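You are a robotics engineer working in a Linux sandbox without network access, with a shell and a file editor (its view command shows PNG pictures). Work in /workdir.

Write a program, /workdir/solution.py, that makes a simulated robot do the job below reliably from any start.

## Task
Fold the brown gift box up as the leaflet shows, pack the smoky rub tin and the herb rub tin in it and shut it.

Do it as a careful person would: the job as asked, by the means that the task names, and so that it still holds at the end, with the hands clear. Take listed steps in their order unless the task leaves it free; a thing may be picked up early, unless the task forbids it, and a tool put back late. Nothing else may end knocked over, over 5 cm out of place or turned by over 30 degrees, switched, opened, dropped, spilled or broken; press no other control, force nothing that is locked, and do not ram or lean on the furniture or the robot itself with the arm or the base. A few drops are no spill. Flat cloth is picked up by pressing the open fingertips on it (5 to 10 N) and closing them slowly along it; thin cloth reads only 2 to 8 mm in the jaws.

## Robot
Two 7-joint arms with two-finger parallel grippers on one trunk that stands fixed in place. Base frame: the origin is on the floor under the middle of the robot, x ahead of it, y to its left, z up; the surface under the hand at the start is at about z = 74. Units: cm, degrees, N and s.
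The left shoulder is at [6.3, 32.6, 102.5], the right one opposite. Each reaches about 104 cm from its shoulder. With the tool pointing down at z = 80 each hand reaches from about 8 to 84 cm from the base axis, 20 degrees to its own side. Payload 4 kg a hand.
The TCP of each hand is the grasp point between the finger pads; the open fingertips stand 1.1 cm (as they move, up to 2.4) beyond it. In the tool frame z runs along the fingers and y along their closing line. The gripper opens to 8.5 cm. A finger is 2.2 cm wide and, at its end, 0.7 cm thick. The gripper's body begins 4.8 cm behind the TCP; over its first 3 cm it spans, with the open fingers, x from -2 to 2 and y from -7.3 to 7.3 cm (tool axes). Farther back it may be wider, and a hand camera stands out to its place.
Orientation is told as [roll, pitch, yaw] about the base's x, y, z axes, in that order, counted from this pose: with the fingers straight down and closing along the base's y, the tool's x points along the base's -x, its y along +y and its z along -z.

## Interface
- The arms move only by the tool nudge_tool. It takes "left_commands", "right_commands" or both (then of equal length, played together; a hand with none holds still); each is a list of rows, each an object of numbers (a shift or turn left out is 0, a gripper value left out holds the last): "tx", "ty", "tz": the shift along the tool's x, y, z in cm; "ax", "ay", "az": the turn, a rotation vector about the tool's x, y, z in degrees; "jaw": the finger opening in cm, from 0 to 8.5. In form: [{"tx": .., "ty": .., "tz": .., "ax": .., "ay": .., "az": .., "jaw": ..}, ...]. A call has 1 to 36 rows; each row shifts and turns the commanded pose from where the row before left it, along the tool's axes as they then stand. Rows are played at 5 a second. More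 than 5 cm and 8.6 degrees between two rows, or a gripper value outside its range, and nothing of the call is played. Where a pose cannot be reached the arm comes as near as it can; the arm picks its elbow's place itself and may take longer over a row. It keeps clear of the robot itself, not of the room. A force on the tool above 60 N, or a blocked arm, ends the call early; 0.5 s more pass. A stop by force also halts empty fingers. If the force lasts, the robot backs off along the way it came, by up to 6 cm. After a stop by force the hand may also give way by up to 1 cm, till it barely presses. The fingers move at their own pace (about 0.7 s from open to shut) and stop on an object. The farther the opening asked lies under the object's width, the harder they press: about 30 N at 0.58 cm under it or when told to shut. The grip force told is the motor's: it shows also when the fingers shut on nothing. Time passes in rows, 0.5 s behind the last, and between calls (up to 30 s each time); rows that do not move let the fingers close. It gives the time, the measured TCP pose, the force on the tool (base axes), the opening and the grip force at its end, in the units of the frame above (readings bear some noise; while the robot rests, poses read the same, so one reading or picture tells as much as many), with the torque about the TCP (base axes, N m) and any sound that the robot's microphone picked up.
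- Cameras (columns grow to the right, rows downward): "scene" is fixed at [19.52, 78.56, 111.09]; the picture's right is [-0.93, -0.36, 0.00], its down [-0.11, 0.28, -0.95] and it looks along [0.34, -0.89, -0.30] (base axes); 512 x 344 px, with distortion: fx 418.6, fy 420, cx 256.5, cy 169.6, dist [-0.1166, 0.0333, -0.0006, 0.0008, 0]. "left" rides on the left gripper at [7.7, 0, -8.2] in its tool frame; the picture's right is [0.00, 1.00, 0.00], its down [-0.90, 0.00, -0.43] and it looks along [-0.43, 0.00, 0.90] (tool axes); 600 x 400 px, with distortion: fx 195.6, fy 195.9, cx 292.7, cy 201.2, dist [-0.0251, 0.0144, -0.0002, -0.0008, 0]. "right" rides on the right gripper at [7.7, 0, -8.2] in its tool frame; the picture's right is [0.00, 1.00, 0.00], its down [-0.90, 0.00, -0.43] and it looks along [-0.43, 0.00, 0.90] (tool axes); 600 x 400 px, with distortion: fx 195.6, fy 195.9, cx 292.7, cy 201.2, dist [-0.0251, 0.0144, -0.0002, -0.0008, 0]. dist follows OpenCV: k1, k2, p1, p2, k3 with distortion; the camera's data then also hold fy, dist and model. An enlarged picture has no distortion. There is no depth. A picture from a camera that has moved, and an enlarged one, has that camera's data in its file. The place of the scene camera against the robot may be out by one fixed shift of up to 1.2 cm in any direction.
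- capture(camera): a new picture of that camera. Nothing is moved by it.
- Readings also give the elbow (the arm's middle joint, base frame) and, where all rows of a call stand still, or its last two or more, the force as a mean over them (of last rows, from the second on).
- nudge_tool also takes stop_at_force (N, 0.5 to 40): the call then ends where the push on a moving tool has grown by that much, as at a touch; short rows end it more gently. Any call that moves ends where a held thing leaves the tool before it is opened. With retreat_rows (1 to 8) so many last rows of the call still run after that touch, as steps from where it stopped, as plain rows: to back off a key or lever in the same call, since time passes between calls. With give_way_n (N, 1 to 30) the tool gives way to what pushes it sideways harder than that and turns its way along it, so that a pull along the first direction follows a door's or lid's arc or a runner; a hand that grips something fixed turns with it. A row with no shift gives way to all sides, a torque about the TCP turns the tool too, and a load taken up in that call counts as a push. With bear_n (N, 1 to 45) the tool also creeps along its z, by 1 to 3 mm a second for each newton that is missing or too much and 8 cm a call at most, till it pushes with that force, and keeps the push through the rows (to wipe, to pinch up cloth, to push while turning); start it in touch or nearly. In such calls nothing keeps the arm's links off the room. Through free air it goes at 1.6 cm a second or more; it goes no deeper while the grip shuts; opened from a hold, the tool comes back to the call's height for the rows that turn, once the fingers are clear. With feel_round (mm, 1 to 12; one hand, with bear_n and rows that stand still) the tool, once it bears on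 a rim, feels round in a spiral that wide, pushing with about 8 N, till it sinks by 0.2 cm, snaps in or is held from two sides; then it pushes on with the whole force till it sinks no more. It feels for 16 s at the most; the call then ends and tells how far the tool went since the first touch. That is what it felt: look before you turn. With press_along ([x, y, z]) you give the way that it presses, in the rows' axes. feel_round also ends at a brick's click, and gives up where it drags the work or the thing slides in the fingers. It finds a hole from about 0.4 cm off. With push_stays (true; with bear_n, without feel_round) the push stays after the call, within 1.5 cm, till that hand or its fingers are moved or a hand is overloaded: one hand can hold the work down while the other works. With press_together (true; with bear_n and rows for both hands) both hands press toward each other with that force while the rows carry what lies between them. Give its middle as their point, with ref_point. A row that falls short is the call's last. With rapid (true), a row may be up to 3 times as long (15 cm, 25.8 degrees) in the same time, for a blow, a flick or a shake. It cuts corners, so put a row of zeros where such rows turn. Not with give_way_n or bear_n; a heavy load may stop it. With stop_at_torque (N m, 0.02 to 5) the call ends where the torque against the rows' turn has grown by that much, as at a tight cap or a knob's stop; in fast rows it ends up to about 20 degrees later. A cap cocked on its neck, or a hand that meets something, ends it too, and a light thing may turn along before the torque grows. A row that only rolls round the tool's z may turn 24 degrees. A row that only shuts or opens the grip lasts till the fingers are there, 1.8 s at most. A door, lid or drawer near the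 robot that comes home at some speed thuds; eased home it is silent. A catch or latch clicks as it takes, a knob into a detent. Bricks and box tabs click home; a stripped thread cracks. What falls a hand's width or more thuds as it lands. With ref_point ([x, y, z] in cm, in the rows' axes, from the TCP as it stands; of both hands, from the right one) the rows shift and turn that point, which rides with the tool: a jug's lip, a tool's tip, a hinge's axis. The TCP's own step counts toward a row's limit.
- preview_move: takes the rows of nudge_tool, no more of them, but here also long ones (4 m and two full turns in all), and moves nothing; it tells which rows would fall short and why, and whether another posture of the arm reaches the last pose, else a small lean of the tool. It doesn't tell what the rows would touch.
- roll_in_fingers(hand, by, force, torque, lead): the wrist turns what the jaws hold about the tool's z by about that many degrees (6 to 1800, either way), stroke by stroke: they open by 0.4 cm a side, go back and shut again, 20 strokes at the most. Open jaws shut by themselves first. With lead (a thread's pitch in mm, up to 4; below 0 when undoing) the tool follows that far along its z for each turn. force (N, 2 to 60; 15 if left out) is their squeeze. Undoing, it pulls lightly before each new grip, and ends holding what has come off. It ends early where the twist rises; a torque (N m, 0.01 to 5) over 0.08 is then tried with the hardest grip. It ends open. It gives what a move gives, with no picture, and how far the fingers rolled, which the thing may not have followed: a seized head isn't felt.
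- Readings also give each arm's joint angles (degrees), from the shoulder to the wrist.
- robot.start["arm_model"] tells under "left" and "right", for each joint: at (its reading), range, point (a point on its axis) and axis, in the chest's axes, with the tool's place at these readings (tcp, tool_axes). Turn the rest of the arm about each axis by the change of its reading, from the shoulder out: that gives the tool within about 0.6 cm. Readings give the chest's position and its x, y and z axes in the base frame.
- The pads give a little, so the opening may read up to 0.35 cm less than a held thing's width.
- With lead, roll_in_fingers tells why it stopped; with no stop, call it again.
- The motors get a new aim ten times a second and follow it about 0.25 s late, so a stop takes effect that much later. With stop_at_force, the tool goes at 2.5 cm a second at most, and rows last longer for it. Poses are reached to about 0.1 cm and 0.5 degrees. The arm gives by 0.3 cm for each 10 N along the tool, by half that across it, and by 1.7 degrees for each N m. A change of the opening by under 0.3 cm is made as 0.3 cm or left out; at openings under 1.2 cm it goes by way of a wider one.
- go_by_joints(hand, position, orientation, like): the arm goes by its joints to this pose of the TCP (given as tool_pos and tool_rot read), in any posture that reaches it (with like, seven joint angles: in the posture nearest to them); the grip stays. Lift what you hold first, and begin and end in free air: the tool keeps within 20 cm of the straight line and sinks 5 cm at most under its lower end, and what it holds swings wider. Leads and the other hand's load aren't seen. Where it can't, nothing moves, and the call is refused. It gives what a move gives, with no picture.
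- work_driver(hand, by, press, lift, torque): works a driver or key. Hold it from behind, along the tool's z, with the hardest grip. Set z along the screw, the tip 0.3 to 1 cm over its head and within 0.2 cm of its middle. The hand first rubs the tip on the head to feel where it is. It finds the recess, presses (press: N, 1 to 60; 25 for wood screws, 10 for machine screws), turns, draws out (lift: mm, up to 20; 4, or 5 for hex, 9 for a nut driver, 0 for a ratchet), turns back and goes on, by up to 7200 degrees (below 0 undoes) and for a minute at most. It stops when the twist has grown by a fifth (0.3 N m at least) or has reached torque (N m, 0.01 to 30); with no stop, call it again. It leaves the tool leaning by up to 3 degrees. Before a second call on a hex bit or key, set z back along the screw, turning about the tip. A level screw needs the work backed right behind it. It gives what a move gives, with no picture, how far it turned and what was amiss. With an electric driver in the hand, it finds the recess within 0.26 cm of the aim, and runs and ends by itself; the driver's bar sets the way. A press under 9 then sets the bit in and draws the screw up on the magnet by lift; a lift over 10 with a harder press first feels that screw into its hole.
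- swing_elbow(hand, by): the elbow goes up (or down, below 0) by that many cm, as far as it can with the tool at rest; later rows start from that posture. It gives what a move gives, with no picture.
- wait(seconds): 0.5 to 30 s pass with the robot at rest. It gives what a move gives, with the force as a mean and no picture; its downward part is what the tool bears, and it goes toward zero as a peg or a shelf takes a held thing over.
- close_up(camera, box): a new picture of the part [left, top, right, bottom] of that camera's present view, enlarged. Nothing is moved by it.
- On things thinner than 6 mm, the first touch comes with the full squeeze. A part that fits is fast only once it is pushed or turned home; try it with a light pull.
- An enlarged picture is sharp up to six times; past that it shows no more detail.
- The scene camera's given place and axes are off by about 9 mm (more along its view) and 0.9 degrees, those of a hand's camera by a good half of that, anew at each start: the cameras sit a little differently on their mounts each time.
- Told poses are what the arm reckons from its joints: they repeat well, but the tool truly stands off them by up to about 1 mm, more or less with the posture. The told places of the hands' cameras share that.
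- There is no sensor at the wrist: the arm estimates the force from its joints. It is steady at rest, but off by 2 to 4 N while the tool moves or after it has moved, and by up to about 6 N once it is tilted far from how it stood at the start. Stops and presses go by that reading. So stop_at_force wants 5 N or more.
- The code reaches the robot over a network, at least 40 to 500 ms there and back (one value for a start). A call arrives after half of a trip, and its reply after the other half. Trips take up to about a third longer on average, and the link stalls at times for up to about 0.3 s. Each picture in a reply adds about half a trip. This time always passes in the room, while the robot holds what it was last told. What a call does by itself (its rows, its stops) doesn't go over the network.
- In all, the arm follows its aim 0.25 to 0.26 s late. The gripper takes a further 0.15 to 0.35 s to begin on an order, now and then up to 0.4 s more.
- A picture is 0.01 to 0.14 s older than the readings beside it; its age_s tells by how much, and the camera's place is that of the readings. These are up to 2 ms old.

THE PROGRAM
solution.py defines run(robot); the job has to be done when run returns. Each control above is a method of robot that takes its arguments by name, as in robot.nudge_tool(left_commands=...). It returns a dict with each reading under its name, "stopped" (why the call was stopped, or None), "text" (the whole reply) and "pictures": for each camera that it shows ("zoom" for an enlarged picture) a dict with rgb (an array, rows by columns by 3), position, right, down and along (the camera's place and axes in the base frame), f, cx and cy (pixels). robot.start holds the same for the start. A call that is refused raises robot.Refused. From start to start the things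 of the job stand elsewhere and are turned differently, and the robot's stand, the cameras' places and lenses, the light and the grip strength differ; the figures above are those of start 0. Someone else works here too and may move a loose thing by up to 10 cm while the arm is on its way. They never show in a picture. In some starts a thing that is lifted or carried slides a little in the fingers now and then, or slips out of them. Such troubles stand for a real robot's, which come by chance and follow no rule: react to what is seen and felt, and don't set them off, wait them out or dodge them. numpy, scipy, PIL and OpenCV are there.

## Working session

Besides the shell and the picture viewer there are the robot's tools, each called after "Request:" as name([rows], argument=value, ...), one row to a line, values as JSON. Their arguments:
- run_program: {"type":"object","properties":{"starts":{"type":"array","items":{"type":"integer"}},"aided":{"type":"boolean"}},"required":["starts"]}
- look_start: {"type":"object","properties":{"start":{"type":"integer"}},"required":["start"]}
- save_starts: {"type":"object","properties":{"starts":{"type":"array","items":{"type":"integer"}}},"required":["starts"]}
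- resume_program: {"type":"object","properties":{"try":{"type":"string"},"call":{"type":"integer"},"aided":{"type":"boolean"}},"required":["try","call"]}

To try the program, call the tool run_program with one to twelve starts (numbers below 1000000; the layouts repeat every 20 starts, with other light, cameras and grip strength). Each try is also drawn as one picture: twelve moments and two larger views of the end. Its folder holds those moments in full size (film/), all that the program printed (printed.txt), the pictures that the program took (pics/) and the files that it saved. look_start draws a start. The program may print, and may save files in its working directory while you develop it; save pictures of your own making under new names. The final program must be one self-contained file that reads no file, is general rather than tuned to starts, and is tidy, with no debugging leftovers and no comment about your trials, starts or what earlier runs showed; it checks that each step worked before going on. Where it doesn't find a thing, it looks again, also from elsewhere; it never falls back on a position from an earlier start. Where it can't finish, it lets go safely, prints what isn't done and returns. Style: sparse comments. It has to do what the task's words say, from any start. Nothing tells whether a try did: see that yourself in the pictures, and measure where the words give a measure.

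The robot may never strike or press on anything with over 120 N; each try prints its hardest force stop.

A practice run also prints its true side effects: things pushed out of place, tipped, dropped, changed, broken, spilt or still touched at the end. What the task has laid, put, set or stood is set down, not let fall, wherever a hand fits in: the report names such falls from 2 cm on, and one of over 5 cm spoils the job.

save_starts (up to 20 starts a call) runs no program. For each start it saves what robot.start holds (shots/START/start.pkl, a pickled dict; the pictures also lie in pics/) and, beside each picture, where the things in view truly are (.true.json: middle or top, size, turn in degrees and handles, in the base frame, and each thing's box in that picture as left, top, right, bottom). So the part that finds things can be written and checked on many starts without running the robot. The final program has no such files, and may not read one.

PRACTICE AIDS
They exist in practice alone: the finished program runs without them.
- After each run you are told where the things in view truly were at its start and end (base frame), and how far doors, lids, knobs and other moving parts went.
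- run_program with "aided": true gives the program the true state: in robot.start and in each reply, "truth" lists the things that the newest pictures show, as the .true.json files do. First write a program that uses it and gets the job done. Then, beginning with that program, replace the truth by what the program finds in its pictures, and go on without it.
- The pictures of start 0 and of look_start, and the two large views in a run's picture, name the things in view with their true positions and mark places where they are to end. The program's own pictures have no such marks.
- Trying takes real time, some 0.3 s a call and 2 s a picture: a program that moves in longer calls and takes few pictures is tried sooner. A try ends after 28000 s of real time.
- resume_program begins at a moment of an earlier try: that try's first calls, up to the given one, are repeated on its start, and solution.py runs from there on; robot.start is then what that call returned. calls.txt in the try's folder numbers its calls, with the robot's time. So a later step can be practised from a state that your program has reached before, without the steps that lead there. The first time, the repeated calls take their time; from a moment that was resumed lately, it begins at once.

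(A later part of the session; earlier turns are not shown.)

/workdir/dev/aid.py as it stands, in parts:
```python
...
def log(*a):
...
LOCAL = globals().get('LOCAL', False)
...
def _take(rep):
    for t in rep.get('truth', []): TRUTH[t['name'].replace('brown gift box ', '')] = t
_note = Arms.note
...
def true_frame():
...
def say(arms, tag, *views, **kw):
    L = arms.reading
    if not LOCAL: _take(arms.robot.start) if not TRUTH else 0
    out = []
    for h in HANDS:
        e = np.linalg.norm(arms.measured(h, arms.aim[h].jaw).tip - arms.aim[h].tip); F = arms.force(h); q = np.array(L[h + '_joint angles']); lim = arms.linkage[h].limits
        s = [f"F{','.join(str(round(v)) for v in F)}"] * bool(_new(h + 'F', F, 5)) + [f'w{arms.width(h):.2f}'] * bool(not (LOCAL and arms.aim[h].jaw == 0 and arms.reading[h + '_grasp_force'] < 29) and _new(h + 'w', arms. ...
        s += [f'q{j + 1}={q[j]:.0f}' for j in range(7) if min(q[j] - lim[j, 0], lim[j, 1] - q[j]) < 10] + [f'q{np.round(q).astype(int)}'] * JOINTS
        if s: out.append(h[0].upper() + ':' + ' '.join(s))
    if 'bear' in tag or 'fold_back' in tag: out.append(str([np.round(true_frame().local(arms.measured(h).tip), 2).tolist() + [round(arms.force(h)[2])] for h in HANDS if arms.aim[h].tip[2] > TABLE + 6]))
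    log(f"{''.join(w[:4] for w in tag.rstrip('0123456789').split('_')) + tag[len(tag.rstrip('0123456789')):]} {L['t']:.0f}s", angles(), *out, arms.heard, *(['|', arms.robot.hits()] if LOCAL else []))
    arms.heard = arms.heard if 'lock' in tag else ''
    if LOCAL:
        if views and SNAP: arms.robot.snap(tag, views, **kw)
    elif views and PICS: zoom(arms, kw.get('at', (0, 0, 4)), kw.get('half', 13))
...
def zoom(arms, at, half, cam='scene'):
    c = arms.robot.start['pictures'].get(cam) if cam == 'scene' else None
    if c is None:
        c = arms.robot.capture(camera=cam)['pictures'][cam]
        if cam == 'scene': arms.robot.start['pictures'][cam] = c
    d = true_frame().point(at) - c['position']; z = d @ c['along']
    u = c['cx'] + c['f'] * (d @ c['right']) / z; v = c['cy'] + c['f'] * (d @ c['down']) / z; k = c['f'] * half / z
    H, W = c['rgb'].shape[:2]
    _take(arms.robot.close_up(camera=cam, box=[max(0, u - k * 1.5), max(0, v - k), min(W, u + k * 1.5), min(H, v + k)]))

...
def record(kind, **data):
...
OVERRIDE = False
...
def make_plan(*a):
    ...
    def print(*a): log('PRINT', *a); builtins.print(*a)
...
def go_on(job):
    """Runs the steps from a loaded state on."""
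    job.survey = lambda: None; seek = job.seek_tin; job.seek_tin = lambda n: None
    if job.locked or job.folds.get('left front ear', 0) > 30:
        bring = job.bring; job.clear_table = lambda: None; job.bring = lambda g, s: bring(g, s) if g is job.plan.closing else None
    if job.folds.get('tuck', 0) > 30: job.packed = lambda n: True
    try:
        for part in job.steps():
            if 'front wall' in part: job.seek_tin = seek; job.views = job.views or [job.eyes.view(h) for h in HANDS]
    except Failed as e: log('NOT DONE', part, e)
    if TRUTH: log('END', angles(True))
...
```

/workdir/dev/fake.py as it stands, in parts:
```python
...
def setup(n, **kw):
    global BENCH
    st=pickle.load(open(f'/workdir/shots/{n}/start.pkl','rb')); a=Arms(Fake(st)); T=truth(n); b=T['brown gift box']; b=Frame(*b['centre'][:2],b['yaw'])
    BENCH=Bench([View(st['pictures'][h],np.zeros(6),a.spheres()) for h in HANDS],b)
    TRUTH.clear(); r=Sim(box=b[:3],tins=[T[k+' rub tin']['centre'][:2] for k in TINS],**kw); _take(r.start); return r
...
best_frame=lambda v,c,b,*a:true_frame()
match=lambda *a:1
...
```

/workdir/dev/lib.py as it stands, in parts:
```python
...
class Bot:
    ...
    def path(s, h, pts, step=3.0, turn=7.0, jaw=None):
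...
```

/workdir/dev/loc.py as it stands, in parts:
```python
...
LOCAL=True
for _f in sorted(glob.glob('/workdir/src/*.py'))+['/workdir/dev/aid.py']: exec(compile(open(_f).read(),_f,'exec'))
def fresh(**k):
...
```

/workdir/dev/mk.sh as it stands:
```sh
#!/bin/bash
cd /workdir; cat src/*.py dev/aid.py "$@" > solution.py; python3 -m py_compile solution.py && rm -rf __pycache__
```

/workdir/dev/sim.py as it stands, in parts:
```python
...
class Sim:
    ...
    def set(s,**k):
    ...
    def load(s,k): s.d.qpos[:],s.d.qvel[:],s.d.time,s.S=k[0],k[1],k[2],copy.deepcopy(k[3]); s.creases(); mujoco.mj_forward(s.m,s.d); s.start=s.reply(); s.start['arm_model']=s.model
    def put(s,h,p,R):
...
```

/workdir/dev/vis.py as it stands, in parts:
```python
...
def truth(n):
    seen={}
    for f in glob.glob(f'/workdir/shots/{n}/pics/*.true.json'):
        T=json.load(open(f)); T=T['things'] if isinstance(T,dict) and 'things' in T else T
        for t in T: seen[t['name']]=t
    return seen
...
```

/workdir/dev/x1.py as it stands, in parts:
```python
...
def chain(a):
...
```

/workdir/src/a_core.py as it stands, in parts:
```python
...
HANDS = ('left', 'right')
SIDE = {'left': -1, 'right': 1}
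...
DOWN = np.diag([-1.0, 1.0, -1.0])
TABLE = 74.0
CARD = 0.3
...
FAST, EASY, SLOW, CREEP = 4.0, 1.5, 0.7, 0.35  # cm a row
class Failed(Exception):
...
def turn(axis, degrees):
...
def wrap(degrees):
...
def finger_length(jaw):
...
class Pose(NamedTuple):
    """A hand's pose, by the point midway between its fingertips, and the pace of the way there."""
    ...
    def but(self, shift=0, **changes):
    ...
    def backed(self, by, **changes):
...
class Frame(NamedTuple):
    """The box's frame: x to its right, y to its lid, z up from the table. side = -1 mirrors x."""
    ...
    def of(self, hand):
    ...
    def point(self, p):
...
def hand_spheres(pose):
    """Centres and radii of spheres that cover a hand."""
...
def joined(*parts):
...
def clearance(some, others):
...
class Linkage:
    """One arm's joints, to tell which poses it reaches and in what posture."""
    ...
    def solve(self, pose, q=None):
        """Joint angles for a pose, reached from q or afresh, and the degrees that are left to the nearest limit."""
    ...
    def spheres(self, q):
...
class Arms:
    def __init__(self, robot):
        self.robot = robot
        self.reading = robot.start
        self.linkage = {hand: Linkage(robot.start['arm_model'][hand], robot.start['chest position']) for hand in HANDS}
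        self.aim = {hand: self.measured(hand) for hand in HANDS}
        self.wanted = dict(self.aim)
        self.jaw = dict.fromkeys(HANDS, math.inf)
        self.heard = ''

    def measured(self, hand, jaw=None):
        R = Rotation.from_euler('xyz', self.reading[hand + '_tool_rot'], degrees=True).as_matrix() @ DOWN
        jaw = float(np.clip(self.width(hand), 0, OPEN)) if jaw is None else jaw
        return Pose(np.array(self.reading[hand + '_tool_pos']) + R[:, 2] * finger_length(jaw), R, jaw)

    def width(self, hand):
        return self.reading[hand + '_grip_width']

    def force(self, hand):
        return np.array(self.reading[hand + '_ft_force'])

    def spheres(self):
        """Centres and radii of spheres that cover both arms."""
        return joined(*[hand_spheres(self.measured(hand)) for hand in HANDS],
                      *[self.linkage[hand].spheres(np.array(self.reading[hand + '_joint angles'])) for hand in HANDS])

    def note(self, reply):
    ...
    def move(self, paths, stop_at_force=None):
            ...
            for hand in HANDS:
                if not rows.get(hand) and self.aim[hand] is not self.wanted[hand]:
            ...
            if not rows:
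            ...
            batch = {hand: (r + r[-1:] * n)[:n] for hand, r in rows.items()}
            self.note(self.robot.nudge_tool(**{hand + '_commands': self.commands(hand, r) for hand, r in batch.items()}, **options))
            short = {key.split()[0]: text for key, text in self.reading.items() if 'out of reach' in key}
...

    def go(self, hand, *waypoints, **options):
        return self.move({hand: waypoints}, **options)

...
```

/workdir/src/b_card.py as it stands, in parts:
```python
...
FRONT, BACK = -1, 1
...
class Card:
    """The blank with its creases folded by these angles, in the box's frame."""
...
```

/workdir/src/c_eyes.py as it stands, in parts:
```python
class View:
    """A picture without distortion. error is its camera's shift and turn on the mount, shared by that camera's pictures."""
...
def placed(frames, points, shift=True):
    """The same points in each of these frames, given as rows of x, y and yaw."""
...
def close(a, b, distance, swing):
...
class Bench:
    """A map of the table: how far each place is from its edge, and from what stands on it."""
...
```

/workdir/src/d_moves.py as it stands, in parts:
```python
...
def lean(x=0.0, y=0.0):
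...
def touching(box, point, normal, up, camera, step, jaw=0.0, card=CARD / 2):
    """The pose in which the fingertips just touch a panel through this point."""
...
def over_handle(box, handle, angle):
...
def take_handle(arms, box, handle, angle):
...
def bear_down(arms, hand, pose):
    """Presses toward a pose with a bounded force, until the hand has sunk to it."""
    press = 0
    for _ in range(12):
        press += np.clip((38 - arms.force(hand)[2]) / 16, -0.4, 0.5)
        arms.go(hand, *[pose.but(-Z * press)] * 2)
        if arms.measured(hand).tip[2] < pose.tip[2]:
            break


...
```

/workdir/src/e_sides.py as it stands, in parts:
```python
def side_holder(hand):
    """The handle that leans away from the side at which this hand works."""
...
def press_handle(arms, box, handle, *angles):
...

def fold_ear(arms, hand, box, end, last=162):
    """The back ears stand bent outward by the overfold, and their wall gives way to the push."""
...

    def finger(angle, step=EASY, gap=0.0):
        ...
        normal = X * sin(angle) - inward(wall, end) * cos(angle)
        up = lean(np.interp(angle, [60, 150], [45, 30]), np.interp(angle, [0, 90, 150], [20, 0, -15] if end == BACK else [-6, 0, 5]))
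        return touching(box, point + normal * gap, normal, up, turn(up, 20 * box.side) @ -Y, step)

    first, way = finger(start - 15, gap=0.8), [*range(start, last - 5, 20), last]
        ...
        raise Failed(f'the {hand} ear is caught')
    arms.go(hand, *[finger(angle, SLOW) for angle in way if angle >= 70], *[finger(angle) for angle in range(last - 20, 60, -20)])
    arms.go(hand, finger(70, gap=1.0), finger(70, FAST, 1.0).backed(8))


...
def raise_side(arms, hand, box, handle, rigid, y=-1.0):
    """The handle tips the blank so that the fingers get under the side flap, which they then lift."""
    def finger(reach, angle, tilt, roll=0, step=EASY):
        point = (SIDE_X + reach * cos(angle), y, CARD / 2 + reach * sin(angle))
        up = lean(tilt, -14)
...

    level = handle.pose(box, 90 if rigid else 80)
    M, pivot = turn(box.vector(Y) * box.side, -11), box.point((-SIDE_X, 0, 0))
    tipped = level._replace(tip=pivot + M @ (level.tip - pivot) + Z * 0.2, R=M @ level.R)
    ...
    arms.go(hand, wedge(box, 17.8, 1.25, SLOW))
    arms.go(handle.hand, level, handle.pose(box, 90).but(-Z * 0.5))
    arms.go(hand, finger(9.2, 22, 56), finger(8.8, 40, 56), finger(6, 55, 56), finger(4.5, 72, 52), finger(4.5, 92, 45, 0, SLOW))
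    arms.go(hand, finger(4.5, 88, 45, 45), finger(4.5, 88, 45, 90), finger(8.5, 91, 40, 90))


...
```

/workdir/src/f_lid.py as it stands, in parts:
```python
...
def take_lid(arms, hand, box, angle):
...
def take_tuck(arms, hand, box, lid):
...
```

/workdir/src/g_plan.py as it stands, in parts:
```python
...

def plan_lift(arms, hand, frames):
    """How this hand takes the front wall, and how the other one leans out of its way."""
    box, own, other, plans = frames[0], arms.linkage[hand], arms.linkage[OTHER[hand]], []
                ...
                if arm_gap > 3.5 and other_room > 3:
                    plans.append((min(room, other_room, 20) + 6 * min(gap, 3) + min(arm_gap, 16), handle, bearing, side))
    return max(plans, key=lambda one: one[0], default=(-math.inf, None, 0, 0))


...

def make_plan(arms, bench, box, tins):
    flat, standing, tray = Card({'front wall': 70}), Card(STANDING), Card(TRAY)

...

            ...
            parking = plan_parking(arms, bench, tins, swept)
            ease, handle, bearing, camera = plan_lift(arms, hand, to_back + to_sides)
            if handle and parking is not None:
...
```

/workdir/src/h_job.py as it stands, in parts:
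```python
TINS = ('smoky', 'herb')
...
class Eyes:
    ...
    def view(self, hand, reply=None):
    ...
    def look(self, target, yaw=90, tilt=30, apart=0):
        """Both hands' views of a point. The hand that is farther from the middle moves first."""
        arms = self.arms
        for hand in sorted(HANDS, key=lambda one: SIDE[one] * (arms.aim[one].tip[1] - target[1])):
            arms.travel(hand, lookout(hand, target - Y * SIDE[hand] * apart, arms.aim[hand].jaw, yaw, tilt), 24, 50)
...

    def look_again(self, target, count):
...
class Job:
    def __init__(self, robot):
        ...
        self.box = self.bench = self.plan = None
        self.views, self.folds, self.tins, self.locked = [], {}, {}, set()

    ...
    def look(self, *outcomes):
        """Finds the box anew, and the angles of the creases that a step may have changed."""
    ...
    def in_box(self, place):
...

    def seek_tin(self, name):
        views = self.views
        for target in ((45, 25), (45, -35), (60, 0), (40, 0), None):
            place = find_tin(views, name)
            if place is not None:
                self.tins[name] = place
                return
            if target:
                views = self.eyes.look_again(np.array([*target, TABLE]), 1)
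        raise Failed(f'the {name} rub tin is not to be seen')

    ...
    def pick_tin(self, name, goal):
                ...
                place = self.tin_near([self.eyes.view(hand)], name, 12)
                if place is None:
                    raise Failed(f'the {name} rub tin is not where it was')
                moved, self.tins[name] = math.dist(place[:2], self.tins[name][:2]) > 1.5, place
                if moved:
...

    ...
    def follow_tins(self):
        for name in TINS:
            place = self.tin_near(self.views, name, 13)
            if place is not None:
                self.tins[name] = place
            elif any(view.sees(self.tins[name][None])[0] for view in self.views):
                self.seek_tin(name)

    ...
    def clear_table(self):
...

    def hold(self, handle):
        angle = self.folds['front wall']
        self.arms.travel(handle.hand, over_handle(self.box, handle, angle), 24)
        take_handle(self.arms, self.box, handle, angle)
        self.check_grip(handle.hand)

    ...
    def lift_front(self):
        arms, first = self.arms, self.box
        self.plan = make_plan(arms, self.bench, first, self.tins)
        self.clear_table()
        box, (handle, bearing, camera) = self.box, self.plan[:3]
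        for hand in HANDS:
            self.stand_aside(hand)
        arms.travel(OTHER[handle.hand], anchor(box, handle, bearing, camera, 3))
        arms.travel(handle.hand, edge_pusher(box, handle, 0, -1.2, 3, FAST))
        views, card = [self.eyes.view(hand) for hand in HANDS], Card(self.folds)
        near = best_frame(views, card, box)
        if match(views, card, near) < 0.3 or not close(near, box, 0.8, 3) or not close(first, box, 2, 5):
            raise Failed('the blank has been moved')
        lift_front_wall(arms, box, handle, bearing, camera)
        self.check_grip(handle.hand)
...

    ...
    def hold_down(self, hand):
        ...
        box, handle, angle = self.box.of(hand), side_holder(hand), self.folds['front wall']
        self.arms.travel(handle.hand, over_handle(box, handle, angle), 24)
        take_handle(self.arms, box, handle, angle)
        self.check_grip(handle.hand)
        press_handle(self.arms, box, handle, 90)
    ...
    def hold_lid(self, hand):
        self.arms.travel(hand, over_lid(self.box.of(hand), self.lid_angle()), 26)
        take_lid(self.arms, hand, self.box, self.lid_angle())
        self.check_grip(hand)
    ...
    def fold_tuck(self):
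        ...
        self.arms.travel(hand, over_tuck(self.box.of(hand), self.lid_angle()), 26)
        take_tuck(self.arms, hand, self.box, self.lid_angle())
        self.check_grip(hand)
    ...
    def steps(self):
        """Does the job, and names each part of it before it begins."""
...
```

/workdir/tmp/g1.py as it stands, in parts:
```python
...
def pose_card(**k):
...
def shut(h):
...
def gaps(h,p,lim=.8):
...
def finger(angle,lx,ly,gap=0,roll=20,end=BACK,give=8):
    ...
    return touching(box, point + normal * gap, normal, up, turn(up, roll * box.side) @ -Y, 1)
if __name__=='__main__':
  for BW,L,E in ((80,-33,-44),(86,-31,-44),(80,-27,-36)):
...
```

```bash
cd /workdir; cat > tmp/g2.py <<'E'
__name__='x'; exec(open('/workdir/tmp/g1.py').read())
for l0,y0,r0 in ((45,20,20),(52,20,45),(55,20,45),(55,25,35),(58,25,35),(55,25,55),(58,25,45)):
    worst={}
    for BW,L in ((80,-33),(88,-31),(82,-25),(90,-22)):
        for ang in (-60,-45,-30,-15,0,20,40,60):
            pose_card(BW=BW,L=L,RBE=max(ang,-44),FW=90)
            p=finger(ang,np.interp(ang,[-30,60,150],[l0,45,30]),np.interp(ang,[-45,0,90,150],[y0,20,0,-15]),.8*(ang==-60),np.interp(ang,[-30,60],[r0,20]))
            for b in (0,3) if ang==-60 else (0,):
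                for k,v in gaps('right',p.backed(b),1.0).items():
                    if 'pad' in k and 'RBE' in k and ang>-60: continue
                    k=k.split(':')[1]+('*' if ang==-60 else '')
                    if v<worst.get(k,(9,))[0]: worst[k]=(v,ang,BW)
    print(l0,y0,r0,worst)
E
python3 tmp/g2.py
```

```text
shut1 1s box(48.0,-2.0,0.0) -90 t0 L:F0,0,0 w8.45 R:F0,0,0 w0.10  | 
45 20 20 {'RLW*': (-2.35, -60, 80), 'RBE*': (0.0, -60, 82), 'RLW': (-0.87, -45, 80), 'RBE': (-0.49, -45, 80), 'ROW': (0.62, 60, 80), 'table': (0.92, 60, 80)}
52 20 45 {'RLW*': (-0.57, -60, 80), 'RBE*': (-0.19, -60, 80), 'table*': (0.64, -60, 80), 'RLW': (0.8, -45, 88), 'RBE': (-1.23, -45, 80), 'table': (0.64, -45, 80), 'ROW': (0.51, 20, 80)}
55 20 45 {'RLW*': (-0.18, -60, 80), 'RBE*': (-0.33, -60, 80), 'table*': (0.6, -60, 80), 'RBE': (-1.29, -45, 80), 'table': (0.6, -45, 80), 'ROW': (0.49, 20, 80)}
55 25 35 {'RLW*': (-0.61, -60, 80), 'RBE*': (-0.09, -60, 80), 'table*': (0.7, -60, 80), 'RLW': (0.72, -45, 80), 'RBE': (-1.01, -45, 80), 'table': (0.69, -30, 80), 'ROW': (0.53, 20, 80), 'RWT': (0.0, 20, 80)}
58 25 35 {'RLW*': (-0.24, -60, 80), 'RBE*': (-0.26, -60, 80), 'table*': (0.65, -60, 80), 'RBE': (-1.1, -45, 80), 'table': (0.65, -45, 80), 'ROW': (0.51, 20, 80), 'RWT': (1.0, 20, 80)}
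55 25 55 {'table*': (0.55, -60, 80), 'RLW*': (0.17, -60, 80), 'RBE*': (-0.39, -60, 80), 'table': (0.55, -45, 80), 'RBE': (-1.32, -45, 82), 'ROW': (0.44, 20, 80), 'RWT': (0.0, 20, 80)}
58 25 45 {'RLW*': (0.13, -60, 80), 'RBE*': (-0.29, -60, 80), 'table*': (0.57, -60, 80), 'RBE': (-1.29, -45, 80), 'table': (0.57, -45, 80), 'ROW': (0.47, 20, 80)}
```

```bash
cd /workdir; python3 - <<'E'
import re
def sub(f,a,b):
    s=open(f).read(); assert s.count(a)==1,(f,a,s.count(a)); open(f,'w').write(s.replace(a,b))
sub('src/d_moves.py','''    """Presses toward a pose with a bounded force, until the hand has sunk to it."""
    press = 0
    for _ in range(12):
        press += np.clip((38 - arms.force(hand)[2]) / 16, -0.4, 0.5)
        arms.go(hand, *[pose.but(-Z * press)] * 2)
        if arms.measured(hand).tip[2] < pose.tip[2]:
            break
''','''    """Presses down from a pose with a bounded force, and gives the crease time to set."""
    press = 0
    for _ in range(9):
        press += np.clip((36 - arms.force(hand)[2]) / 16, -0.4, 0.45)
        arms.go(hand, *[pose.but(-Z * press)] * 2)
    arms.wait(18)
''')
sub('src/a_core.py','''    def go(self, hand''','''    def wait(self, seconds):
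        self.note(self.robot.wait(seconds=seconds))

    def go(self, hand''')
sub('src/e_sides.py','''        up = lean(np.interp(angle, [60, 150], [45, 30]), np.interp(angle, [0, 90, 150], [20, 0, -15] if end == BACK else [-6, 0, 5]))
        return touching(box, point + normal * gap, normal, up, turn(up, 20 * box.side) @ -Y, step)
''','''        slants = ((55, 45, 45, 30), (25, 20, 5, -15), (50, 40, 20, 20)) if end == BACK else ((45, 45, 45, 30), (-6, -6, -2, 5), (20,) * 4)
        x, y, roll = (np.interp(angle, (-40, 0, 60, 150), slant) for slant in slants)
        return touching(box, point + normal * gap, normal, lean(x, y), turn(lean(x, y), roll * box.side) @ -Y, step)
''')
sub('src/e_sides.py','''    arms.go(hand, *[finger(angle, SLOW) for angle in way if angle >= 70], *[finger(angle) for angle in range(last - 20, 60, -20)])
    arms.go(hand, finger(70, gap=1.0), finger(70, FAST, 1.0).backed(8))
''','''    arms.go(hand, *[finger(angle, SLOW) for angle in way if angle >= 70])
    arms.wait(8)
    arms.go(hand, *[finger(angle) for angle in range(last - 20, 60, -20)], finger(70, gap=1.0), finger(70, FAST, 1.0).backed(8))
''')
sub('src/e_sides.py','last=162','last=166')
sub('src/e_sides.py','''    """The handle tips the blank so that the fingers get under the side flap, which they then lift."""
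''','''    """The handle tips the blank so that the fingers get under the side flap, which they then lift.
    The front wall leans out meanwhile, or the flap would jam under its ear."""
''')
sub('src/e_sides.py','''    level = handle.pose(box, 90 if rigid else 80)
''','''    front = 85 if rigid else 78
    level = handle.pose(box, front)
''')
sub('src/e_sides.py','''    arms.go(handle.hand, level, handle.pose(box, 90).but(-Z * 0.5))
    arms.go(hand, finger(9.2, 22, 56), finger(8.8, 40, 56), finger(6, 55, 56), finger(4.5, 72, 52), finger(4.5, 92, 45, 0, SLOW))
    arms.go(hand, finger(4.5, 88, 45, 45), finger(4.5, 88, 45, 90), finger(8.5, 91, 40, 90))
''','''    press_handle(arms, box, handle, front)
    arms.go(hand, finger(9.2, 22, 56), finger(8.8, 40, 56), finger(6, 55, 56), finger(4.5, 72, 52))
    press_handle(arms, box, handle, 90)
    arms.go(hand, finger(4.5, 92, 45, 0, SLOW), finger(4.5, 88, 45, 45), finger(4.5, 88, 45, 90), finger(8.5, 91, 40, 90))
''')
sub('src/h_job.py','''The hand that is farther from the middle moves first."""''','''The hand that is more in the other's way moves first."""''')
sub('src/h_job.py','key=lambda one: SIDE[one] * (arms.aim[one].tip[1] - target[1])','key=lambda one: SIDE[one] * (target[1] - arms.aim[one].tip[1])')
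sub('src/h_job.py','''        for target in ((45, 25), (45, -35), (60, 0), (40, 0), None):''','''        for target in ((45, 18), (45, -24), (56, 0), (38, 0), None):''')
sub('src/h_job.py','views = self.eyes.look_again(np.array([*target, TABLE]), 1)','views = self.eyes.look(np.array([*target, TABLE]))')
sub('src/h_job.py','''            elif any(view.sees(self.tins[name][None])[0] for view in self.views):''','''            elif self.in_box(self.tins[name]):''')
sub('src/h_job.py','''                if place is None:
                    raise Failed(f'the {name} rub tin is not where it was')''','''                if place is None:
                    self.seek_tin(name, [])
                    raise Failed(f'the {name} rub tin is not where it was')''')
sub('src/h_job.py','''    def seek_tin(self, name):
        views = self.views
        for target in ((45, 18), (45, -24), (56, 0), (38, 0), None):
            place = find_tin(views, name)
            if place is not None:
                self.tins[name] = place
                return
            if target:
                views = self.eyes.look(np.array([*target, TABLE]))
''','''    def seek_tin(self, name, views=()):
        """Finds a tin anywhere on the table, in these views or in new ones."""
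        near = np.clip(self.tins.get(name, self.box)[:2], (38, -24), (56, 18))
        looks = (self.eyes.look(np.array([*target, TABLE])) for target in (near, (45, 18), (45, -24), (56, 0), (38, 0)))
        for seen in itertools.chain([views] if views else [], looks):
            place = find_tin(seen, name)
            if place is not None:
                self.tins[name] = place
                return
''')
sub('src/h_job.py','self.seek_tin(name, [])','self.seek_tin(name)')
sub('src/h_job.py','''            elif self.in_box(self.tins[name]):
                self.seek_tin(name)''','''            elif self.in_box(self.tins[name]):
                self.seek_tin(name, self.views)''')
sub('src/h_job.py','''        for name in TINS:
            self.seek_tin(name)''','''        for name in TINS:
            self.seek_tin(name, self.views)''')
sub('dev/aid.py','job.seek_tin = lambda n: None','job.seek_tin = lambda *n: None')
E
cat > dev/dry.py <<'E'
"""Kinematic dry run of the whole job with ideal outcomes: room between the arms, to the joints' limits and to the card."""
import sys,glob,pickle,json,os,collections; os.chdir('/workdir/tmp')
for _f in sorted(glob.glob('/workdir/src/*.py')): exec(compile(open(_f).read(),_f,'exec'))
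def truth(n):
    seen={}
    for f in glob.glob(f'/workdir/shots/{n}/pics/*.true.json'):
        T=json.load(open(f)); T=T['things'] if isinstance(T,dict) and 'things' in T else T
        for t in T: seen[t['name']]=t
    return seen
class Robot:
    class Refused(Exception): pass
    def __init__(s,st):
        s.start=st; s.L={h:Linkage(st['arm_model'][h],st['chest position']) for h in HANDS}; s.q={h:np.array(st[h+'_joint angles']) for h in HANDS}
        s.P={h:(np.array(st[h+'_tool_pos']),Rotation.from_euler('xyz',st[h+'_tool_rot'],degrees=True).as_matrix()@DOWN) for h in HANDS}; s.jaw=dict.fromkeys(HANDS,8.5); s.t=0; s.worst={}; s.job=None; s.swings=0
    def pose(s,h): p,R=s.P[h]; return Pose(p+R[:,2]*finger_length(s.jaw[h]),R,s.jaw[h])
    def reply(s):
        r={'t':s.t,'stopped':None,'heard':'click'}
        for h in HANDS:
            r[h+'_tool_pos']=s.P[h][0]; r[h+'_tool_rot']=Rotation.from_matrix(s.P[h][1]@DOWN).as_euler('xyz',degrees=True); r[h+'_grip_width']=s.jaw[h]; r[h+'_ft_force']=[0,0,30]; r[h+'_grasp_force']=0; r[h+'_joint angles']=s.q[h]
        return r
    def where(s):
        f=sys._getframe(2); names=[]
        while f:
            if f.f_code.co_name not in ('go','move','<lambda>','<genexpr>','see_to','nudge_tool','<listcomp>'): names.append(f.f_code.co_name)
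            f=f.f_back
        return '<'.join(names[:2]) if names[0] in ('travel','rise','swing') else names[0]
    def bad(s,k,v,lim):
        if v<lim and v<s.worst.get(k,99): s.worst[k]=round(v,1)
    def nudge_tool(s,left_commands=None,right_commands=None,**k):
        C={h:c for h,c in zip(HANDS,(left_commands,right_commands)) if c}; w=s.where(); n=len(next(iter(C.values())))
        for i in range(n):
            for h,c in C.items():
                r=c[i]; p,R=s.P[h]; s.P[h]=p+R@[r['tx'],r['ty'],r['tz']],R@Rotation.from_rotvec([r['ax'],r['ay'],r['az']],degrees=True).as_matrix(); s.jaw[h]=r.get('jaw',s.jaw[h])
                assert np.linalg.norm([r['tx'],r['ty'],r['tz']])<=5 and np.linalg.norm([r['ax'],r['ay'],r['az']])<=8.6
                s.q[h],room=s.L[h].solve(s.pose(h),s.q[h]); q=s.q[h]; lim=s.L[h].limits; j=np.minimum(q-lim[:,0],lim[:,1]-q).argmin()
                s.bad(f'{w} {h[0]}q{j+1 if room>-100 else "far"}',min(q[j]-lim[j,0],lim[j,1]-q[j]) if room>-100 else -99,2)
            if i%2==0 or i==n-1:
                A={h:s.L[h].spheres(s.q[h]) for h in HANDS}; Hh={h:hand_spheres(s.pose(h)) for h in HANDS}
                s.bad(w+' ARM',min(clearance(joined(A['left'],Hh['left']),A['right']),clearance(A['left'],Hh['right'])),2); s.bad(w+' HAND',clearance(Hh['left'],Hh['right']),1.0 if 'travel' in w else 0.3)
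                if w.startswith(('travel','rise')) and s.job.box:
                    key=(s.job.box,str(s.job.folds))
                    if getattr(s,'key',0)!=key: s.key=key; s.pts=placed(np.array([s.job.box[:3]]),Card(s.job.folds).points)[0]
                    for h in C: s.bad(w+' CARD',clearance(Hh[h],(s.pts,np.zeros(len(s.pts)))),0.7)
        s.t+=n*.2+.7; return s.reply()
    def wait(s,seconds): s.t+=seconds; return s.reply()
    def go_by_joints(s,hand,position,orientation,like):
        s.P[hand]=np.array(position),Rotation.from_euler('xyz',orientation,degrees=True).as_matrix()@DOWN; s.q[hand]=s.L[hand].solve(s.pose(hand),np.array(like))[0]; s.t+=8; s.swings+=1; return s.reply()
class Blind:
    def sees(s,p): return [False]
def dry(n):
    global locate,find_tin,best_frame,match,holds_tin
    st=pickle.load(open(f'/workdir/shots/{n}/start.pkl','rb')); T=truth(n); b=T['brown gift box']; b=Frame(*b['centre'][:2],b['yaw']); r=Robot(st); job=r.job=Job(r)
    bench=Bench([View(st['pictures'][h],np.zeros(6),job.arms.spheres()) for h in HANDS],b)
    def survey():
        job.box,job.bench,job.views=b,bench,[Blind()]; t=np.clip(b.point((0,5,0)),(36,-25,0),(58,25,TABLE)); job.eyes.look_again(t,1); job.eyes.look(t)
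    job.survey=survey; job.eyes.view=lambda *a:Blind(); job.check_grip=lambda h:None
    locate=lambda v,box,be,ex:(box,{**be,**ex[0]},1); best_frame=lambda v,c,b,*a:b; match=lambda *a:1; holds_tin=lambda *a:True
    find_tin=lambda v,name,*a:job.tins[name]*(1,1,0)+(0,0,TABLE+2.4) if name in job.tins else np.array(T[name+' rub tin']['centre'])+(0,0,1.2)
    job.let_go=lambda:None
    try:
        for part in job.steps(): pass
    except Failed as e: print('FAILED',part,e)
    p=job.plan; print(n,f'{r.t:.0f}s sw{r.swings}',p and (p.handle.hand,*[np.round(f[:3]).astype(int).tolist() for f in p[3:6]],p.closer),r.worst,flush=True)
if __name__=='__main__':
    for n in sys.argv[1:]: dry(int(n))
E
ls shots | tr '\n' ' '; time python3 dev/dry.py 0 2
```

```text
0 1 10 109 11 12 13 14 15 16 17 18 19 2 29 3 4 49 5 6 69 7 8 89 9 0 830s sw13 ('left', [44, 4, 192], [48, -2, 270], [46, -21, 315], 'right') {'fold_ear lq7': np.float64(-62.2), 'rise<travel lq7': np.float64(-26.8), 'travel<fold_ear lq7': np.float64(-20.2), 'raise_side lq7': np.float64(1.2), 'rise<travel rq6': np.float64(-0.9), 'travel<fold_tuck rq6': np.float64(-1.4), 'travel<tuck_in lq5': np.float64(-12.6), 'tuck_in lq5': np.float64(-13.0), 'rise<travel lq5': np.float64(-8.9)}
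2 786s sw9 ('left', [44, 4, 192], [48, -2, 270], [46, -21, 315], 'right') {'raise_side lq7': np.float64(1.4), 'rise<travel rq6': np.float64(-0.8), 'travel<fold_tuck rq6': np.float64(-1.3), 'travel<tuck_in lq5': np.float64(-12.6), 'tuck_in lq5': np.float64(-13.0), 'rise<travel lq5': np.float64(-8.9)}
real	0m11.966s
user	0m12.276s
sys	0m0.082s
```

```bash
cd /workdir; cat > tmp/q7.py <<'E'
__name__='x'; exec(open('/workdir/dev/dry.py').read())
st=pickle.load(open('/workdir/shots/0/start.pkl','rb')); r=Robot(st)
class A:
    def __init__(s): s.P=[]
    def travel(s,h,p,*a): s.P.append(p.but(Z*3)); s.P.append(p)
    def go(s,h,*p,**k): s.P+=p; return True
    def wait(s,t): pass
for x,y in ((48,-2),(48,-17),(44,-7),(54,0)):
  for hand in HANDS:
    for end in (BACK,FRONT):
        a=A(); fold_ear(a,hand,Frame(x,y,270).of(hand),end); q=None; Q=[]
        for p in a.P: q,room=r.L[hand].solve(p,q); Q.append(q)
        Q=np.array(Q); print((x,y),hand,end,'q7',Q[0,6].round(),Q[:,6].min().round(),Q[:,6].max().round(),'q6',Q[:,5].min().round(),Q[:,5].max().round(),'q4',Q[:,3].min().round(),Q[:,3].max().round())
E
python3 tmp/q7.py; grep -h -B1 -A3 "foldear1" runs/038_start1{20,32,25}/log.txt | grep -o "q7=[-0-9]*" | sort | uniq -c
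```

```text
(48, -2) left 1 q7 143.0 143.0 165.0 q6 -2.0 73.0 q4 63.0 116.0
(48, -2) left -1 q7 175.0 158.0 177.0 q6 -3.0 26.0 q4 107.0 131.0
(48, -2) right 1 q7 -131.0 -180.0 -129.0 q6 -1.0 77.0 q4 61.0 118.0
(48, -2) right -1 q7 -156.0 -173.0 -155.0 q6 2.0 30.0 q4 109.0 130.0
(48, -17) left 1 q7 135.0 134.0 152.0 q6 2.0 62.0 q4 63.0 103.0
(48, -17) left -1 q7 -31.0 -43.0 -27.0 q6 -23.0 15.0 q4 94.0 129.0
(48, -17) right 1 q7 -121.0 -167.0 -119.0 q6 9.0 95.0 q4 47.0 119.0
(48, -17) right -1 q7 -141.0 -161.0 -140.0 q6 27.0 50.0 q4 104.0 122.0
(44, -7) left 1 q7 142.0 142.0 161.0 q6 -8.0 63.0 q4 75.0 120.0
(44, -7) left -1 q7 169.0 156.0 173.0 q6 -17.0 17.0 q4 111.0 139.0
(44, -7) right 1 q7 -129.0 -174.0 -127.0 q6 -5.0 76.0 q4 69.0 127.0
(44, -7) right -1 q7 -147.0 -166.0 -146.0 q6 4.0 33.0 q4 118.0 136.0
(54, 0) left 1 q7 140.0 140.0 165.0 q6 7.0 87.0 q4 42.0 106.0
(54, 0) left -1 q7 172.0 154.0 174.0 q6 9.0 35.0 q4 96.0 119.0
(54, 0) right 1 q7 -130.0 -186.0 -128.0 q6 8.0 87.0 q4 41.0 106.0
(54, 0) right -1 q7 -161.0 -177.0 -159.0 q6 9.0 35.0 q4 96.0 120.0
```

```bash
cd /workdir; grep -h -E " q[0-9]=|:q[0-9]=" runs/038_start*/log.txt | awk '{n=$1; for(i=2;i<=NF;i++) if($i ~ /q[0-9]=/) print n, $i}' | sed -E 's/[0-9]+ / /; s/[LR]://' | awk '{split($2,a,"="); k=$1" "a[1]; c[k]++; v=a[2]<0?-a[2]:a[2]; if(v>m[k])m[k]=v} END{for(k in c) print k,c[k],m[k]}' | sort; grep -h "KEY.*reach" runs/038_start*/log.txt | grep -v "other arm" | cut -c1-160 | sort | uniq -c | head; ls runs/038_start120 | head -20; head -c 600 runs/038_start120/calls.txt
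```

```text
carrbylid q6 1 108
droplidupwa q6 1 113
taketin q4 6 137
tuckin q4 1 135
      1   KEY left hand out of reach, approached as far as the arm can row 3 (row 3: joint 6 at its end (1 is at the shoulder); short by 1.9 cm and 0.0 degrees)
aims.txt
calls.txt
film
film.png
log.txt
pics
printed.txt
rec.pk
solution.py
1 9.2 s nudge_tool
2 15.1 s nudge_tool
3 15.6 s capture
4 16.3 s capture
5 20.6 s nudge_tool
6 24.8 s nudge_tool
7 25.2 s capture
8 25.9 s capture
9 36.8 s nudge_tool
10 39.8 s nudge_tool
11 41.1 s nudge_tool
12 41.5 s capture
13 43.4 s nudge_tool
14 43.8 s capture
15 45.8 s nudge_tool
16 48.0 s nudge_tool
17 49.1 s nudge_tool
18 50.5 s nudge_tool
19 52.8 s nudge_tool
20 54.7 s nudge_tool
21 56.5 s nudge_tool
22 58.6 s nudge_tool
23 60.9 s nudge_tool
24 62.7 s nudge_tool
25 65.6 s nudge_tool
26 66.0 s capture
27 66.7 s capture
28 68.7 s nudge_tool
29 78.9 s go_by_joints
30 80.3 s nudge_tool
31
```

```bash
cd /workdir; sed -i 's/s.worst\[k\]=round(v,1)/s.worst[k]=round(float(v),1)/' dev/dry.py; python3 - <<'E'
s=open('/workdir/dev/dry.py').read()
s=s.replace("s.bad(f'{w} {h[0]}q{j+1 if room>-100 else \"far\"}',min(q[j]-lim[j,0],lim[j,1]-q[j]) if room>-100 else -99,2)","s.bad(f'{w} {h[0]}q{j+1 if room>-100 else \"far\"}',min(q[j]-lim[j,0],lim[j,1]-q[j]) if room>-100 else -99,-14 if j in (0,2,4) else -3)")
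s=s.replace("p and (p.handle.hand,*[np.round(f[:3]).astype(int).tolist() for f in p[3:6]],p.closer),r.worst","p and (p.handle.hand[0],*[np.round(f[:2]).astype(int).tolist() for f in p[3:6]],p.closer[0]),', '.join(f'{k} {v}' for k,v in r.worst.items())")
open('/workdir/dev/dry.py','w').write(s)
E
(python3 dev/dry.py 0 1 2 3 4 5 6 7 8 9 > tmp/d1.txt & python3 dev/dry.py 10 11 12 13 14 15 16 17 18 19 > tmp/d2.txt; wait); cat tmp/d1.txt tmp/d2.txt
```

```text
0 830s sw13 ('l', [44, 4], [48, -2], [46, -21], 'r') fold_ear lq7 -62.2, rise<travel lq7 -26.8, travel<fold_ear lq7 -20.2
1 804s sw9 ('l', [46, 6], [48, -2], [46, -21], 'r') 
2 786s sw9 ('l', [44, 4], [48, -2], [46, -21], 'r') 
3 815s sw9 ('r', [44, -4], [48, -2], [46, -21], 'r') fold_ear lq7 -19.8, rise<travel lq7 -15.1, travel<fold_ear lq7 -9.1
4 794s sw10 ('r', [44, -4], [48, -2], [46, -21], 'r') fold_ear lq7 -28.1, rise<travel lq7 -20.9, travel<fold_ear lq7 -14.6
5 790s sw9 ('r', [44, -4], [48, -2], [46, -21], 'r') fold_ear lq7 -39.3, rise<travel lq7 -25.4, travel<fold_ear lq7 -18.9
6 802s sw9 ('l', [44, 4], [48, -2], [46, -21], 'r') 
7 822s sw11 ('l', [44, 4], [48, -2], [46, -21], 'r') fold_ear lq7 -62.5, rise<travel lq7 -26.7, travel<fold_ear lq7 -20.1
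8 799s sw12 ('r', [44, -4], [48, -2], [46, -21], 'r') fold_ear lq7 -3.2
9 802s sw13 ('l', [44, 4], [48, -2], [46, -21], 'r') rise<swing rq7 -7.7
10 823s sw11 ('l', [44, 4], [48, -2], [46, -21], 'r') fold_ear lq7 -6.5, rise<travel lq7 -4.0
11 777s sw9 ('l', [44, 4], [48, -2], [46, -21], 'r') 
12 846s sw14 ('r', [44, -4], [48, -2], [46, -21], 'r') fold_ear lq7 -8.2, rise<travel lq7 -5.4
13 804s sw9 ('l', [44, 4], [48, -2], [46, -23], 'r') 
14 846s sw13 ('r', [44, -4], [48, 2], [46, 21], 'l') travel<lift_front ARM -5.3, lift_front_wall ARM -1.5, fold_ear lq7 -11.6, rise<travel lq7 -8.8, travel<fold_ear lq7 -3.1
15 754s sw9 ('l', [46, 4], [48, 0], [46, 21], 'l') 
16 816s sw9 ('l', [44, 4], [48, -2], [46, -21], 'r') 
17 829s sw10 ('r', [44, -4], [48, -2], [46, -21], 'r') rise<swing lq6 -7.2, fold_ear lq7 -8.2, rise<travel lq7 -5.5
18 825s sw12 ('l', [44, 4], [48, -2], [46, -21], 'r') rise<swing rq6 -8.3, rise<swing rqfar -99.0
19 832s sw12 ('l', [44, 4], [48, -2], [46, -21], 'r') travel<lift_front ARM -5.7, lift_front_wall ARM -0.8
```

```bash
cd /workdir; cat > tmp/g3.py <<'E'
__name__='x'; exec(open('/workdir/tmp/g1.py').read())
shut('left')
def gaps2(p,hp,lim=1.0):
    r.put('left',hp.tcp,hp.R); out=gaps('right',p,lim)
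    G=lambda h:[g for g in range(m.ngeom) if r.gn[g].startswith(h) and '_' in r.gn[g]]
    x=min((mujoco.mj_geomDistance(m,d,g,k,.05,None)*100,r.gn[g]+'/'+r.gn[k]) for g in G('right') for k in G('left'))
    out['h:HAND']=round(x[0],2); return out
for end,fw in ((BACK,123),(BACK,90),(FRONT,90)):
  for roll in (20,35,45):
    worst={}
    for BW,L in ((80,-33),(90,-25)):
        for ang in (-15,0,30,60,90,110,130,150,166):
            pose_card(BW=BW,L=L,FW=fw,**({'RBE':ang,'RFE':0} if end==BACK else {'RBE':80,'RFE':max(ang,0)}))
            x,y=(np.interp(ang,(-40,0,60,150),s) for s in (((55,45,45,30),(25,20,5,-15)) if end==BACK else ((45,45,45,30),(-6,-6,-2,5))))
            p=finger(ang,x,y,0,roll,end,8 if end==BACK else 0)
            for k,v in gaps2(p,side_holder('right').pose(box,fw)).items():
                if ('RBE' if end==BACK else 'RFE') in k or v==0: continue
                k=k.split(':')[1]
                if v<worst.get(k,(9,))[0]: worst[k]=(v,ang,BW)
    print(end,fw,roll,worst)
E
python3 tmp/g3.py
```

```text
shut1 1s box(48.0,-2.0,0.0) -90 t0 L:F0,0,0 w8.45 R:F0,0,0 w0.10  | 
shut2 3s   | 
1 123 20 {'HAND': (5.0, -15, 80), 'ROW': (0.84, 90, 80), 'BW': (0.56, 166, 90), 'RLW': (0.43, 166, 90), 'lid': (0.59, 166, 90)}
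1 123 35 {'HAND': (5.0, -15, 80), 'ROW': (0.69, 60, 80), 'table': (0.99, 60, 80), 'floor': (0.95, 110, 80), 'BW': (0.68, 166, 90), 'RLW': (0.83, 166, 90), 'lid': (0.7, 166, 90)}
1 123 45 {'table': (0.91, 60, 80), 'HAND': (5.0, -15, 80), 'ROW': (0.61, 60, 80), 'floor': (0.93, 110, 80), 'BW': (0.23, 166, 90), 'lid': (0.77, 166, 90), 'RLW': (0.33, 166, 90)}
1 90 20 {'HAND': (5.0, -15, 80), 'ROW': (0.84, 90, 80), 'BW': (0.56, 166, 90), 'RLW': (0.43, 166, 90), 'lid': (0.59, 166, 90)}
1 90 35 {'HAND': (5.0, -15, 80), 'ROW': (0.69, 60, 80), 'table': (0.99, 60, 80), 'floor': (0.95, 110, 80), 'BW': (0.68, 166, 90), 'RLW': (0.83, 166, 90), 'lid': (0.7, 166, 90)}
1 90 45 {'table': (0.91, 60, 80), 'HAND': (5.0, -15, 80), 'ROW': (0.61, 60, 80), 'floor': (0.93, 110, 80), 'BW': (0.23, 166, 90), 'lid': (0.77, 166, 90), 'RLW': (0.33, 166, 90)}
-1 90 20 {'HAND': (5.0, -15, 80), 'ROW': (0.78, 30, 80), 'floor': (0.96, 130, 80), 'RBE': (0.67, 130, 80), 'FW': (0.32, 166, 80)}
-1 90 35 {'table': (0.93, -15, 80), 'HAND': (5.0, -15, 80), 'ROW': (0.64, 30, 80), 'floor': (0.78, 110, 80), 'RBE': (0.53, 130, 90), 'FW': (0.51, 166, 80)}
-1 90 45 {'table': (0.86, -15, 80), 'HAND': (5.0, -15, 80), 'ROW': (0.57, 30, 80), 'floor': (0.76, 110, 80), 'RBE': (0.27, 130, 90), 'FW': (0.18, 166, 80)}
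```

```bash
cd /workdir; cat > dev/sub.py <<'E'
def sub(f,a,b,n=1):
    f='/workdir/'+f; s=open(f).read(); assert s.count(a)==n,(f,a,s.count(a)); open(f,'w').write(s.replace(a,b))
E
python3 - <<'E'
import sys; sys.path.insert(0,'/workdir/dev'); from sub import sub
sub('src/e_sides.py','(50, 40, 20, 20))','(50, 42, 35, 35))')
sub('src/e_sides.py','(20,) * 4','(35,) * 4')
sub('src/h_job.py','''    def hold(self, handle):
        angle = self.folds['front wall']
        self.arms.travel(handle.hand, over_handle(self.box, handle, angle), 24)
''','''    def check_place(self):
        """A last look before a hand goes down, as the box may have been moved."""
        views, card = [self.eyes.view(hand) for hand in HANDS], Card(self.folds)
        near = best_frame(views, card, self.box)
        if match(views, card, near) < 0.3 or not close(near, self.box, 0.8, 3):
            raise Failed('the box has been moved')

    def hold(self, handle):
        angle = self.folds['front wall']
        self.arms.travel(handle.hand, over_handle(self.box, handle, angle), 24)
        self.check_place()
''')
sub('src/h_job.py','''        views, card = [self.eyes.view(hand) for hand in HANDS], Card(self.folds)
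        near = best_frame(views, card, box)
        if match(views, card, near) < 0.3 or not close(near, box, 0.8, 3) or not close(first, box, 2, 5):
            raise Failed('the blank has been moved')
''','''        self.check_place()
''')
sub('src/h_job.py','''        self.clear_table()
        box, (handle, bearing, camera) = self.box, self.plan[:3]
''','''        self.clear_table()
        if not close(first, self.box, 2, 5):
            raise Failed('the blank has been moved')
        box, (handle, bearing, camera) = self.box, self.plan[:3]
        self.lifts.append((handle.hand, bearing, camera))
''')
sub('src/h_job.py','self.plan = make_plan(arms, self.bench, first, self.tins)','self.plan = make_plan(arms, self.bench, first, self.tins, self.lifts)')
sub('src/h_job.py','self.views, self.folds, self.tins, self.locked = [], {}, {}, set()','self.views, self.lifts, self.folds, self.tins, self.locked = [], [], {}, {}, set()')
sub('src/h_job.py','''        self.arms.travel(handle.hand, over_handle(box, handle, angle), 24)
        take_handle(self.arms, box, handle, angle)''','''        self.arms.travel(handle.hand, over_handle(box, handle, angle), 24)
        self.check_place()
        take_handle(self.arms, box, handle, angle)''')
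sub('src/h_job.py','''        take_lid(self.arms, hand''','''        self.check_place()
        take_lid(self.arms, hand''')
sub('src/h_job.py','''        take_tuck(self.arms''','''        self.check_place()
        take_tuck(self.arms''')
sub('src/g_plan.py','''def plan_lift(arms, hand, frames):
    """How this hand takes the front wall, and how the other one leans out of its way."""''','''def plan_lift(arms, hand, frames, tried):
    """How this hand takes the front wall, and how the other one leans out of its way. What has been tried counts for less."""''')
sub('src/g_plan.py','''                    plans.append((min(room, other_room, 20) + 6 * min(gap, 3) + min(arm_gap, 16), handle, bearing, side))''','''                    ease = min(room, other_room, 20) + 6 * min(gap, 3) + min(arm_gap, 16)
                    alike = sum((one, other_side) == (hand, side) and abs(angle - bearing) < 30 for one, angle, other_side in tried)
                    plans.append((ease - 10 * alike, handle, bearing, side))''')
sub('src/g_plan.py','def make_plan(arms, bench, box, tins):','def make_plan(arms, bench, box, tins, tried):')
sub('src/g_plan.py','plan_lift(arms, hand, to_back + to_sides)','plan_lift(arms, hand, to_back + to_sides, tried)')
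E
cat >> dev/aid.py <<'E'
_check = Job.check_place
def _check2(self):
    seen = []; view = self.eyes.view
    self.eyes.view = lambda h: (seen.append(view(h)), seen[-1])[1]
    try: _check(self)
    except Failed:
        log('CHECK FAILED')
        if not OVERRIDE or not close(true_frame(), self.box, 0.8, 3): raise
    finally:
        self.eyes.view = view
        if not LOCAL:
            card = Card(self.folds); near = best_frame(seen, card, self.box); record('check', views=key(seen), box=tuple(self.box), folds=dict(self.folds))
            log(f'   check {match(seen, card, near):.2f} {math.dist(near[:2], self.box[:2]):.1f} {wrap(near.yaw - self.box.yaw):.0f}')
Job.check_place = _check2
_wait = Arms.wait
def _wait2(self, s): _wait(self, s); say(self, 'wait')
Arms.wait = _wait2
E
cat dev/over.py; dev/mk.sh dev/over.py; (timeout 500 python3 dev/fake.py 17 > tmp/f17.txt 2>&1 & timeout 500 python3 dev/smoke.py > tmp/smoke.txt 2>&1; wait); tail -3 tmp/smoke.txt; tail -2 tmp/smoke/log.txt | cut -c1-250; grep -E "foldear|raisside|wait|PRINT|Trying|END" tmp/f17.txt | cut -c1-150 | head -60
```

```text
OVERRIDE = True
== look q1.00 0cpu 702s err 0.00 0.00 0.0 
END FW=83 BW=91 L=92 TF=87 ROW=89 RWT=90 RIW=89 RFE=90 RBE=90 RLW=90 LOW=89 LWT=91 LIW=87 LFE=90 LBE=90 LLW=90 box(46.4,-20.3,0.0) -48 t0
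wait 184s BW=172 L=-76 L:F0,-1,17 e0.7  | Lpad:lid=10 Lpad2:lid=21 Lpad2:TF=6 Lpalm:TF=8
foldear1 251s LBE=-30 R:F-2,0,6  | Rcoupler:BW=1 Lfollower:LBE=1
foldear2 255s LBE=56 L:q7=172  | Rcoupler:BW=1 Lfollower:LBE=1 Lpad:LBE=3 L-LIMIT7=172
foldear3 258s LBE=152 box(48.5,-2.1,0.0) -90 t0  | L-LIMIT7=172 Rcoupler:BW=1 Lpad:LBE=4
wait 266s   | Lpad:LBE=4
foldear4 269s BW=85 LBE=80 L:q7=171  | Lpad:LBE=3 L-LIMIT7=172
foldear1 283s  L:w0.39  | 
foldear2 286s LFE=54  | Lfollower:LFE=2 Lpad:LFE=2
foldear3 289s LFE=161 L:w0.57 q7=-173  | Lpad:LFE=3 L-LIMIT7=173
wait 297s  L:q7=-173  | Lpad:LFE=3 Lspring:LFE=5
foldear4 299s LFE=83  | Lpad:LFE=2
foldear1 335s  L:F0,0,3 R:w0.61  | 
foldear2 340s RBE=52  | Rfollower:RBE=2 Rpad:RBE=2
foldear3 342s BW=75 RBE=158 R:w0.21  | Rpad:RBE=3
wait 350s   | Rpad:RBE=3
foldear4 352s BW=92 RBE=82  | Rpad:RBE=3
foldear1 357s   | 
foldear2 360s RFE=55  | Rpad:RFE=2
foldear3 363s RFE=165 R:w0.27  | Rpad:RFE=2 Rfollower:RFE=4
wait 371s RFE=162  | Rfollower:RFE=3
foldear4 374s RFE=84 R:w0.39  | Rfollower:RFE=2 Rpad:RFE=1
raisside1 405s FW=77 LOW=7 box(48.0,-1.7,1.7) -90 t9 L:F0,0,0  | 
raisside2 407s box(48.1,-1.4,1.3) -89 t7  | 
raisside1 410s ROW=70 RWT=-0 RIW=-0 RBE=89  | Rpad2:RIW=1 Rpad:RIW=2 Rpad:RWT=3 Rpad:ROW=3
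raisside1 415s ROW=86 RWT=5 RIW=3  | Rpad:ROW=3 Rpad:RWT=1 Rpad:RIW=2
raisside1 462s FW=83 box(48.1,-2.2,1.6) -90 t10 L:w0.13 R:F0,0,0  | 
raisside2 464s   | 
raisside1 468s BW=88 LOW=70 LWT=-0 LIW=-0 LFE=86 LBE=88 L:q7=175  | L-LIMIT7=175 Lpad2:LIW=1 Lpad:LIW=2 Lpad:LWT=2 Lpad:LOW=3
raisside1 472s LOW=86 LWT=4 LIW=3  | L-LIMIT7=172 Lpad:LOW=4 Lpad:LWT=1 Lpad:LIW=2
END FW=83 BW=91 L=92 TF=87 ROW=89 RWT=90 RIW=89 RFE=90 RBE=90 RLW=90 LOW=89 LWT=91 LIW=87 LFE=90 LBE=90 LLW=90 box(46.3,-20.3,0.0) -48 t0
```

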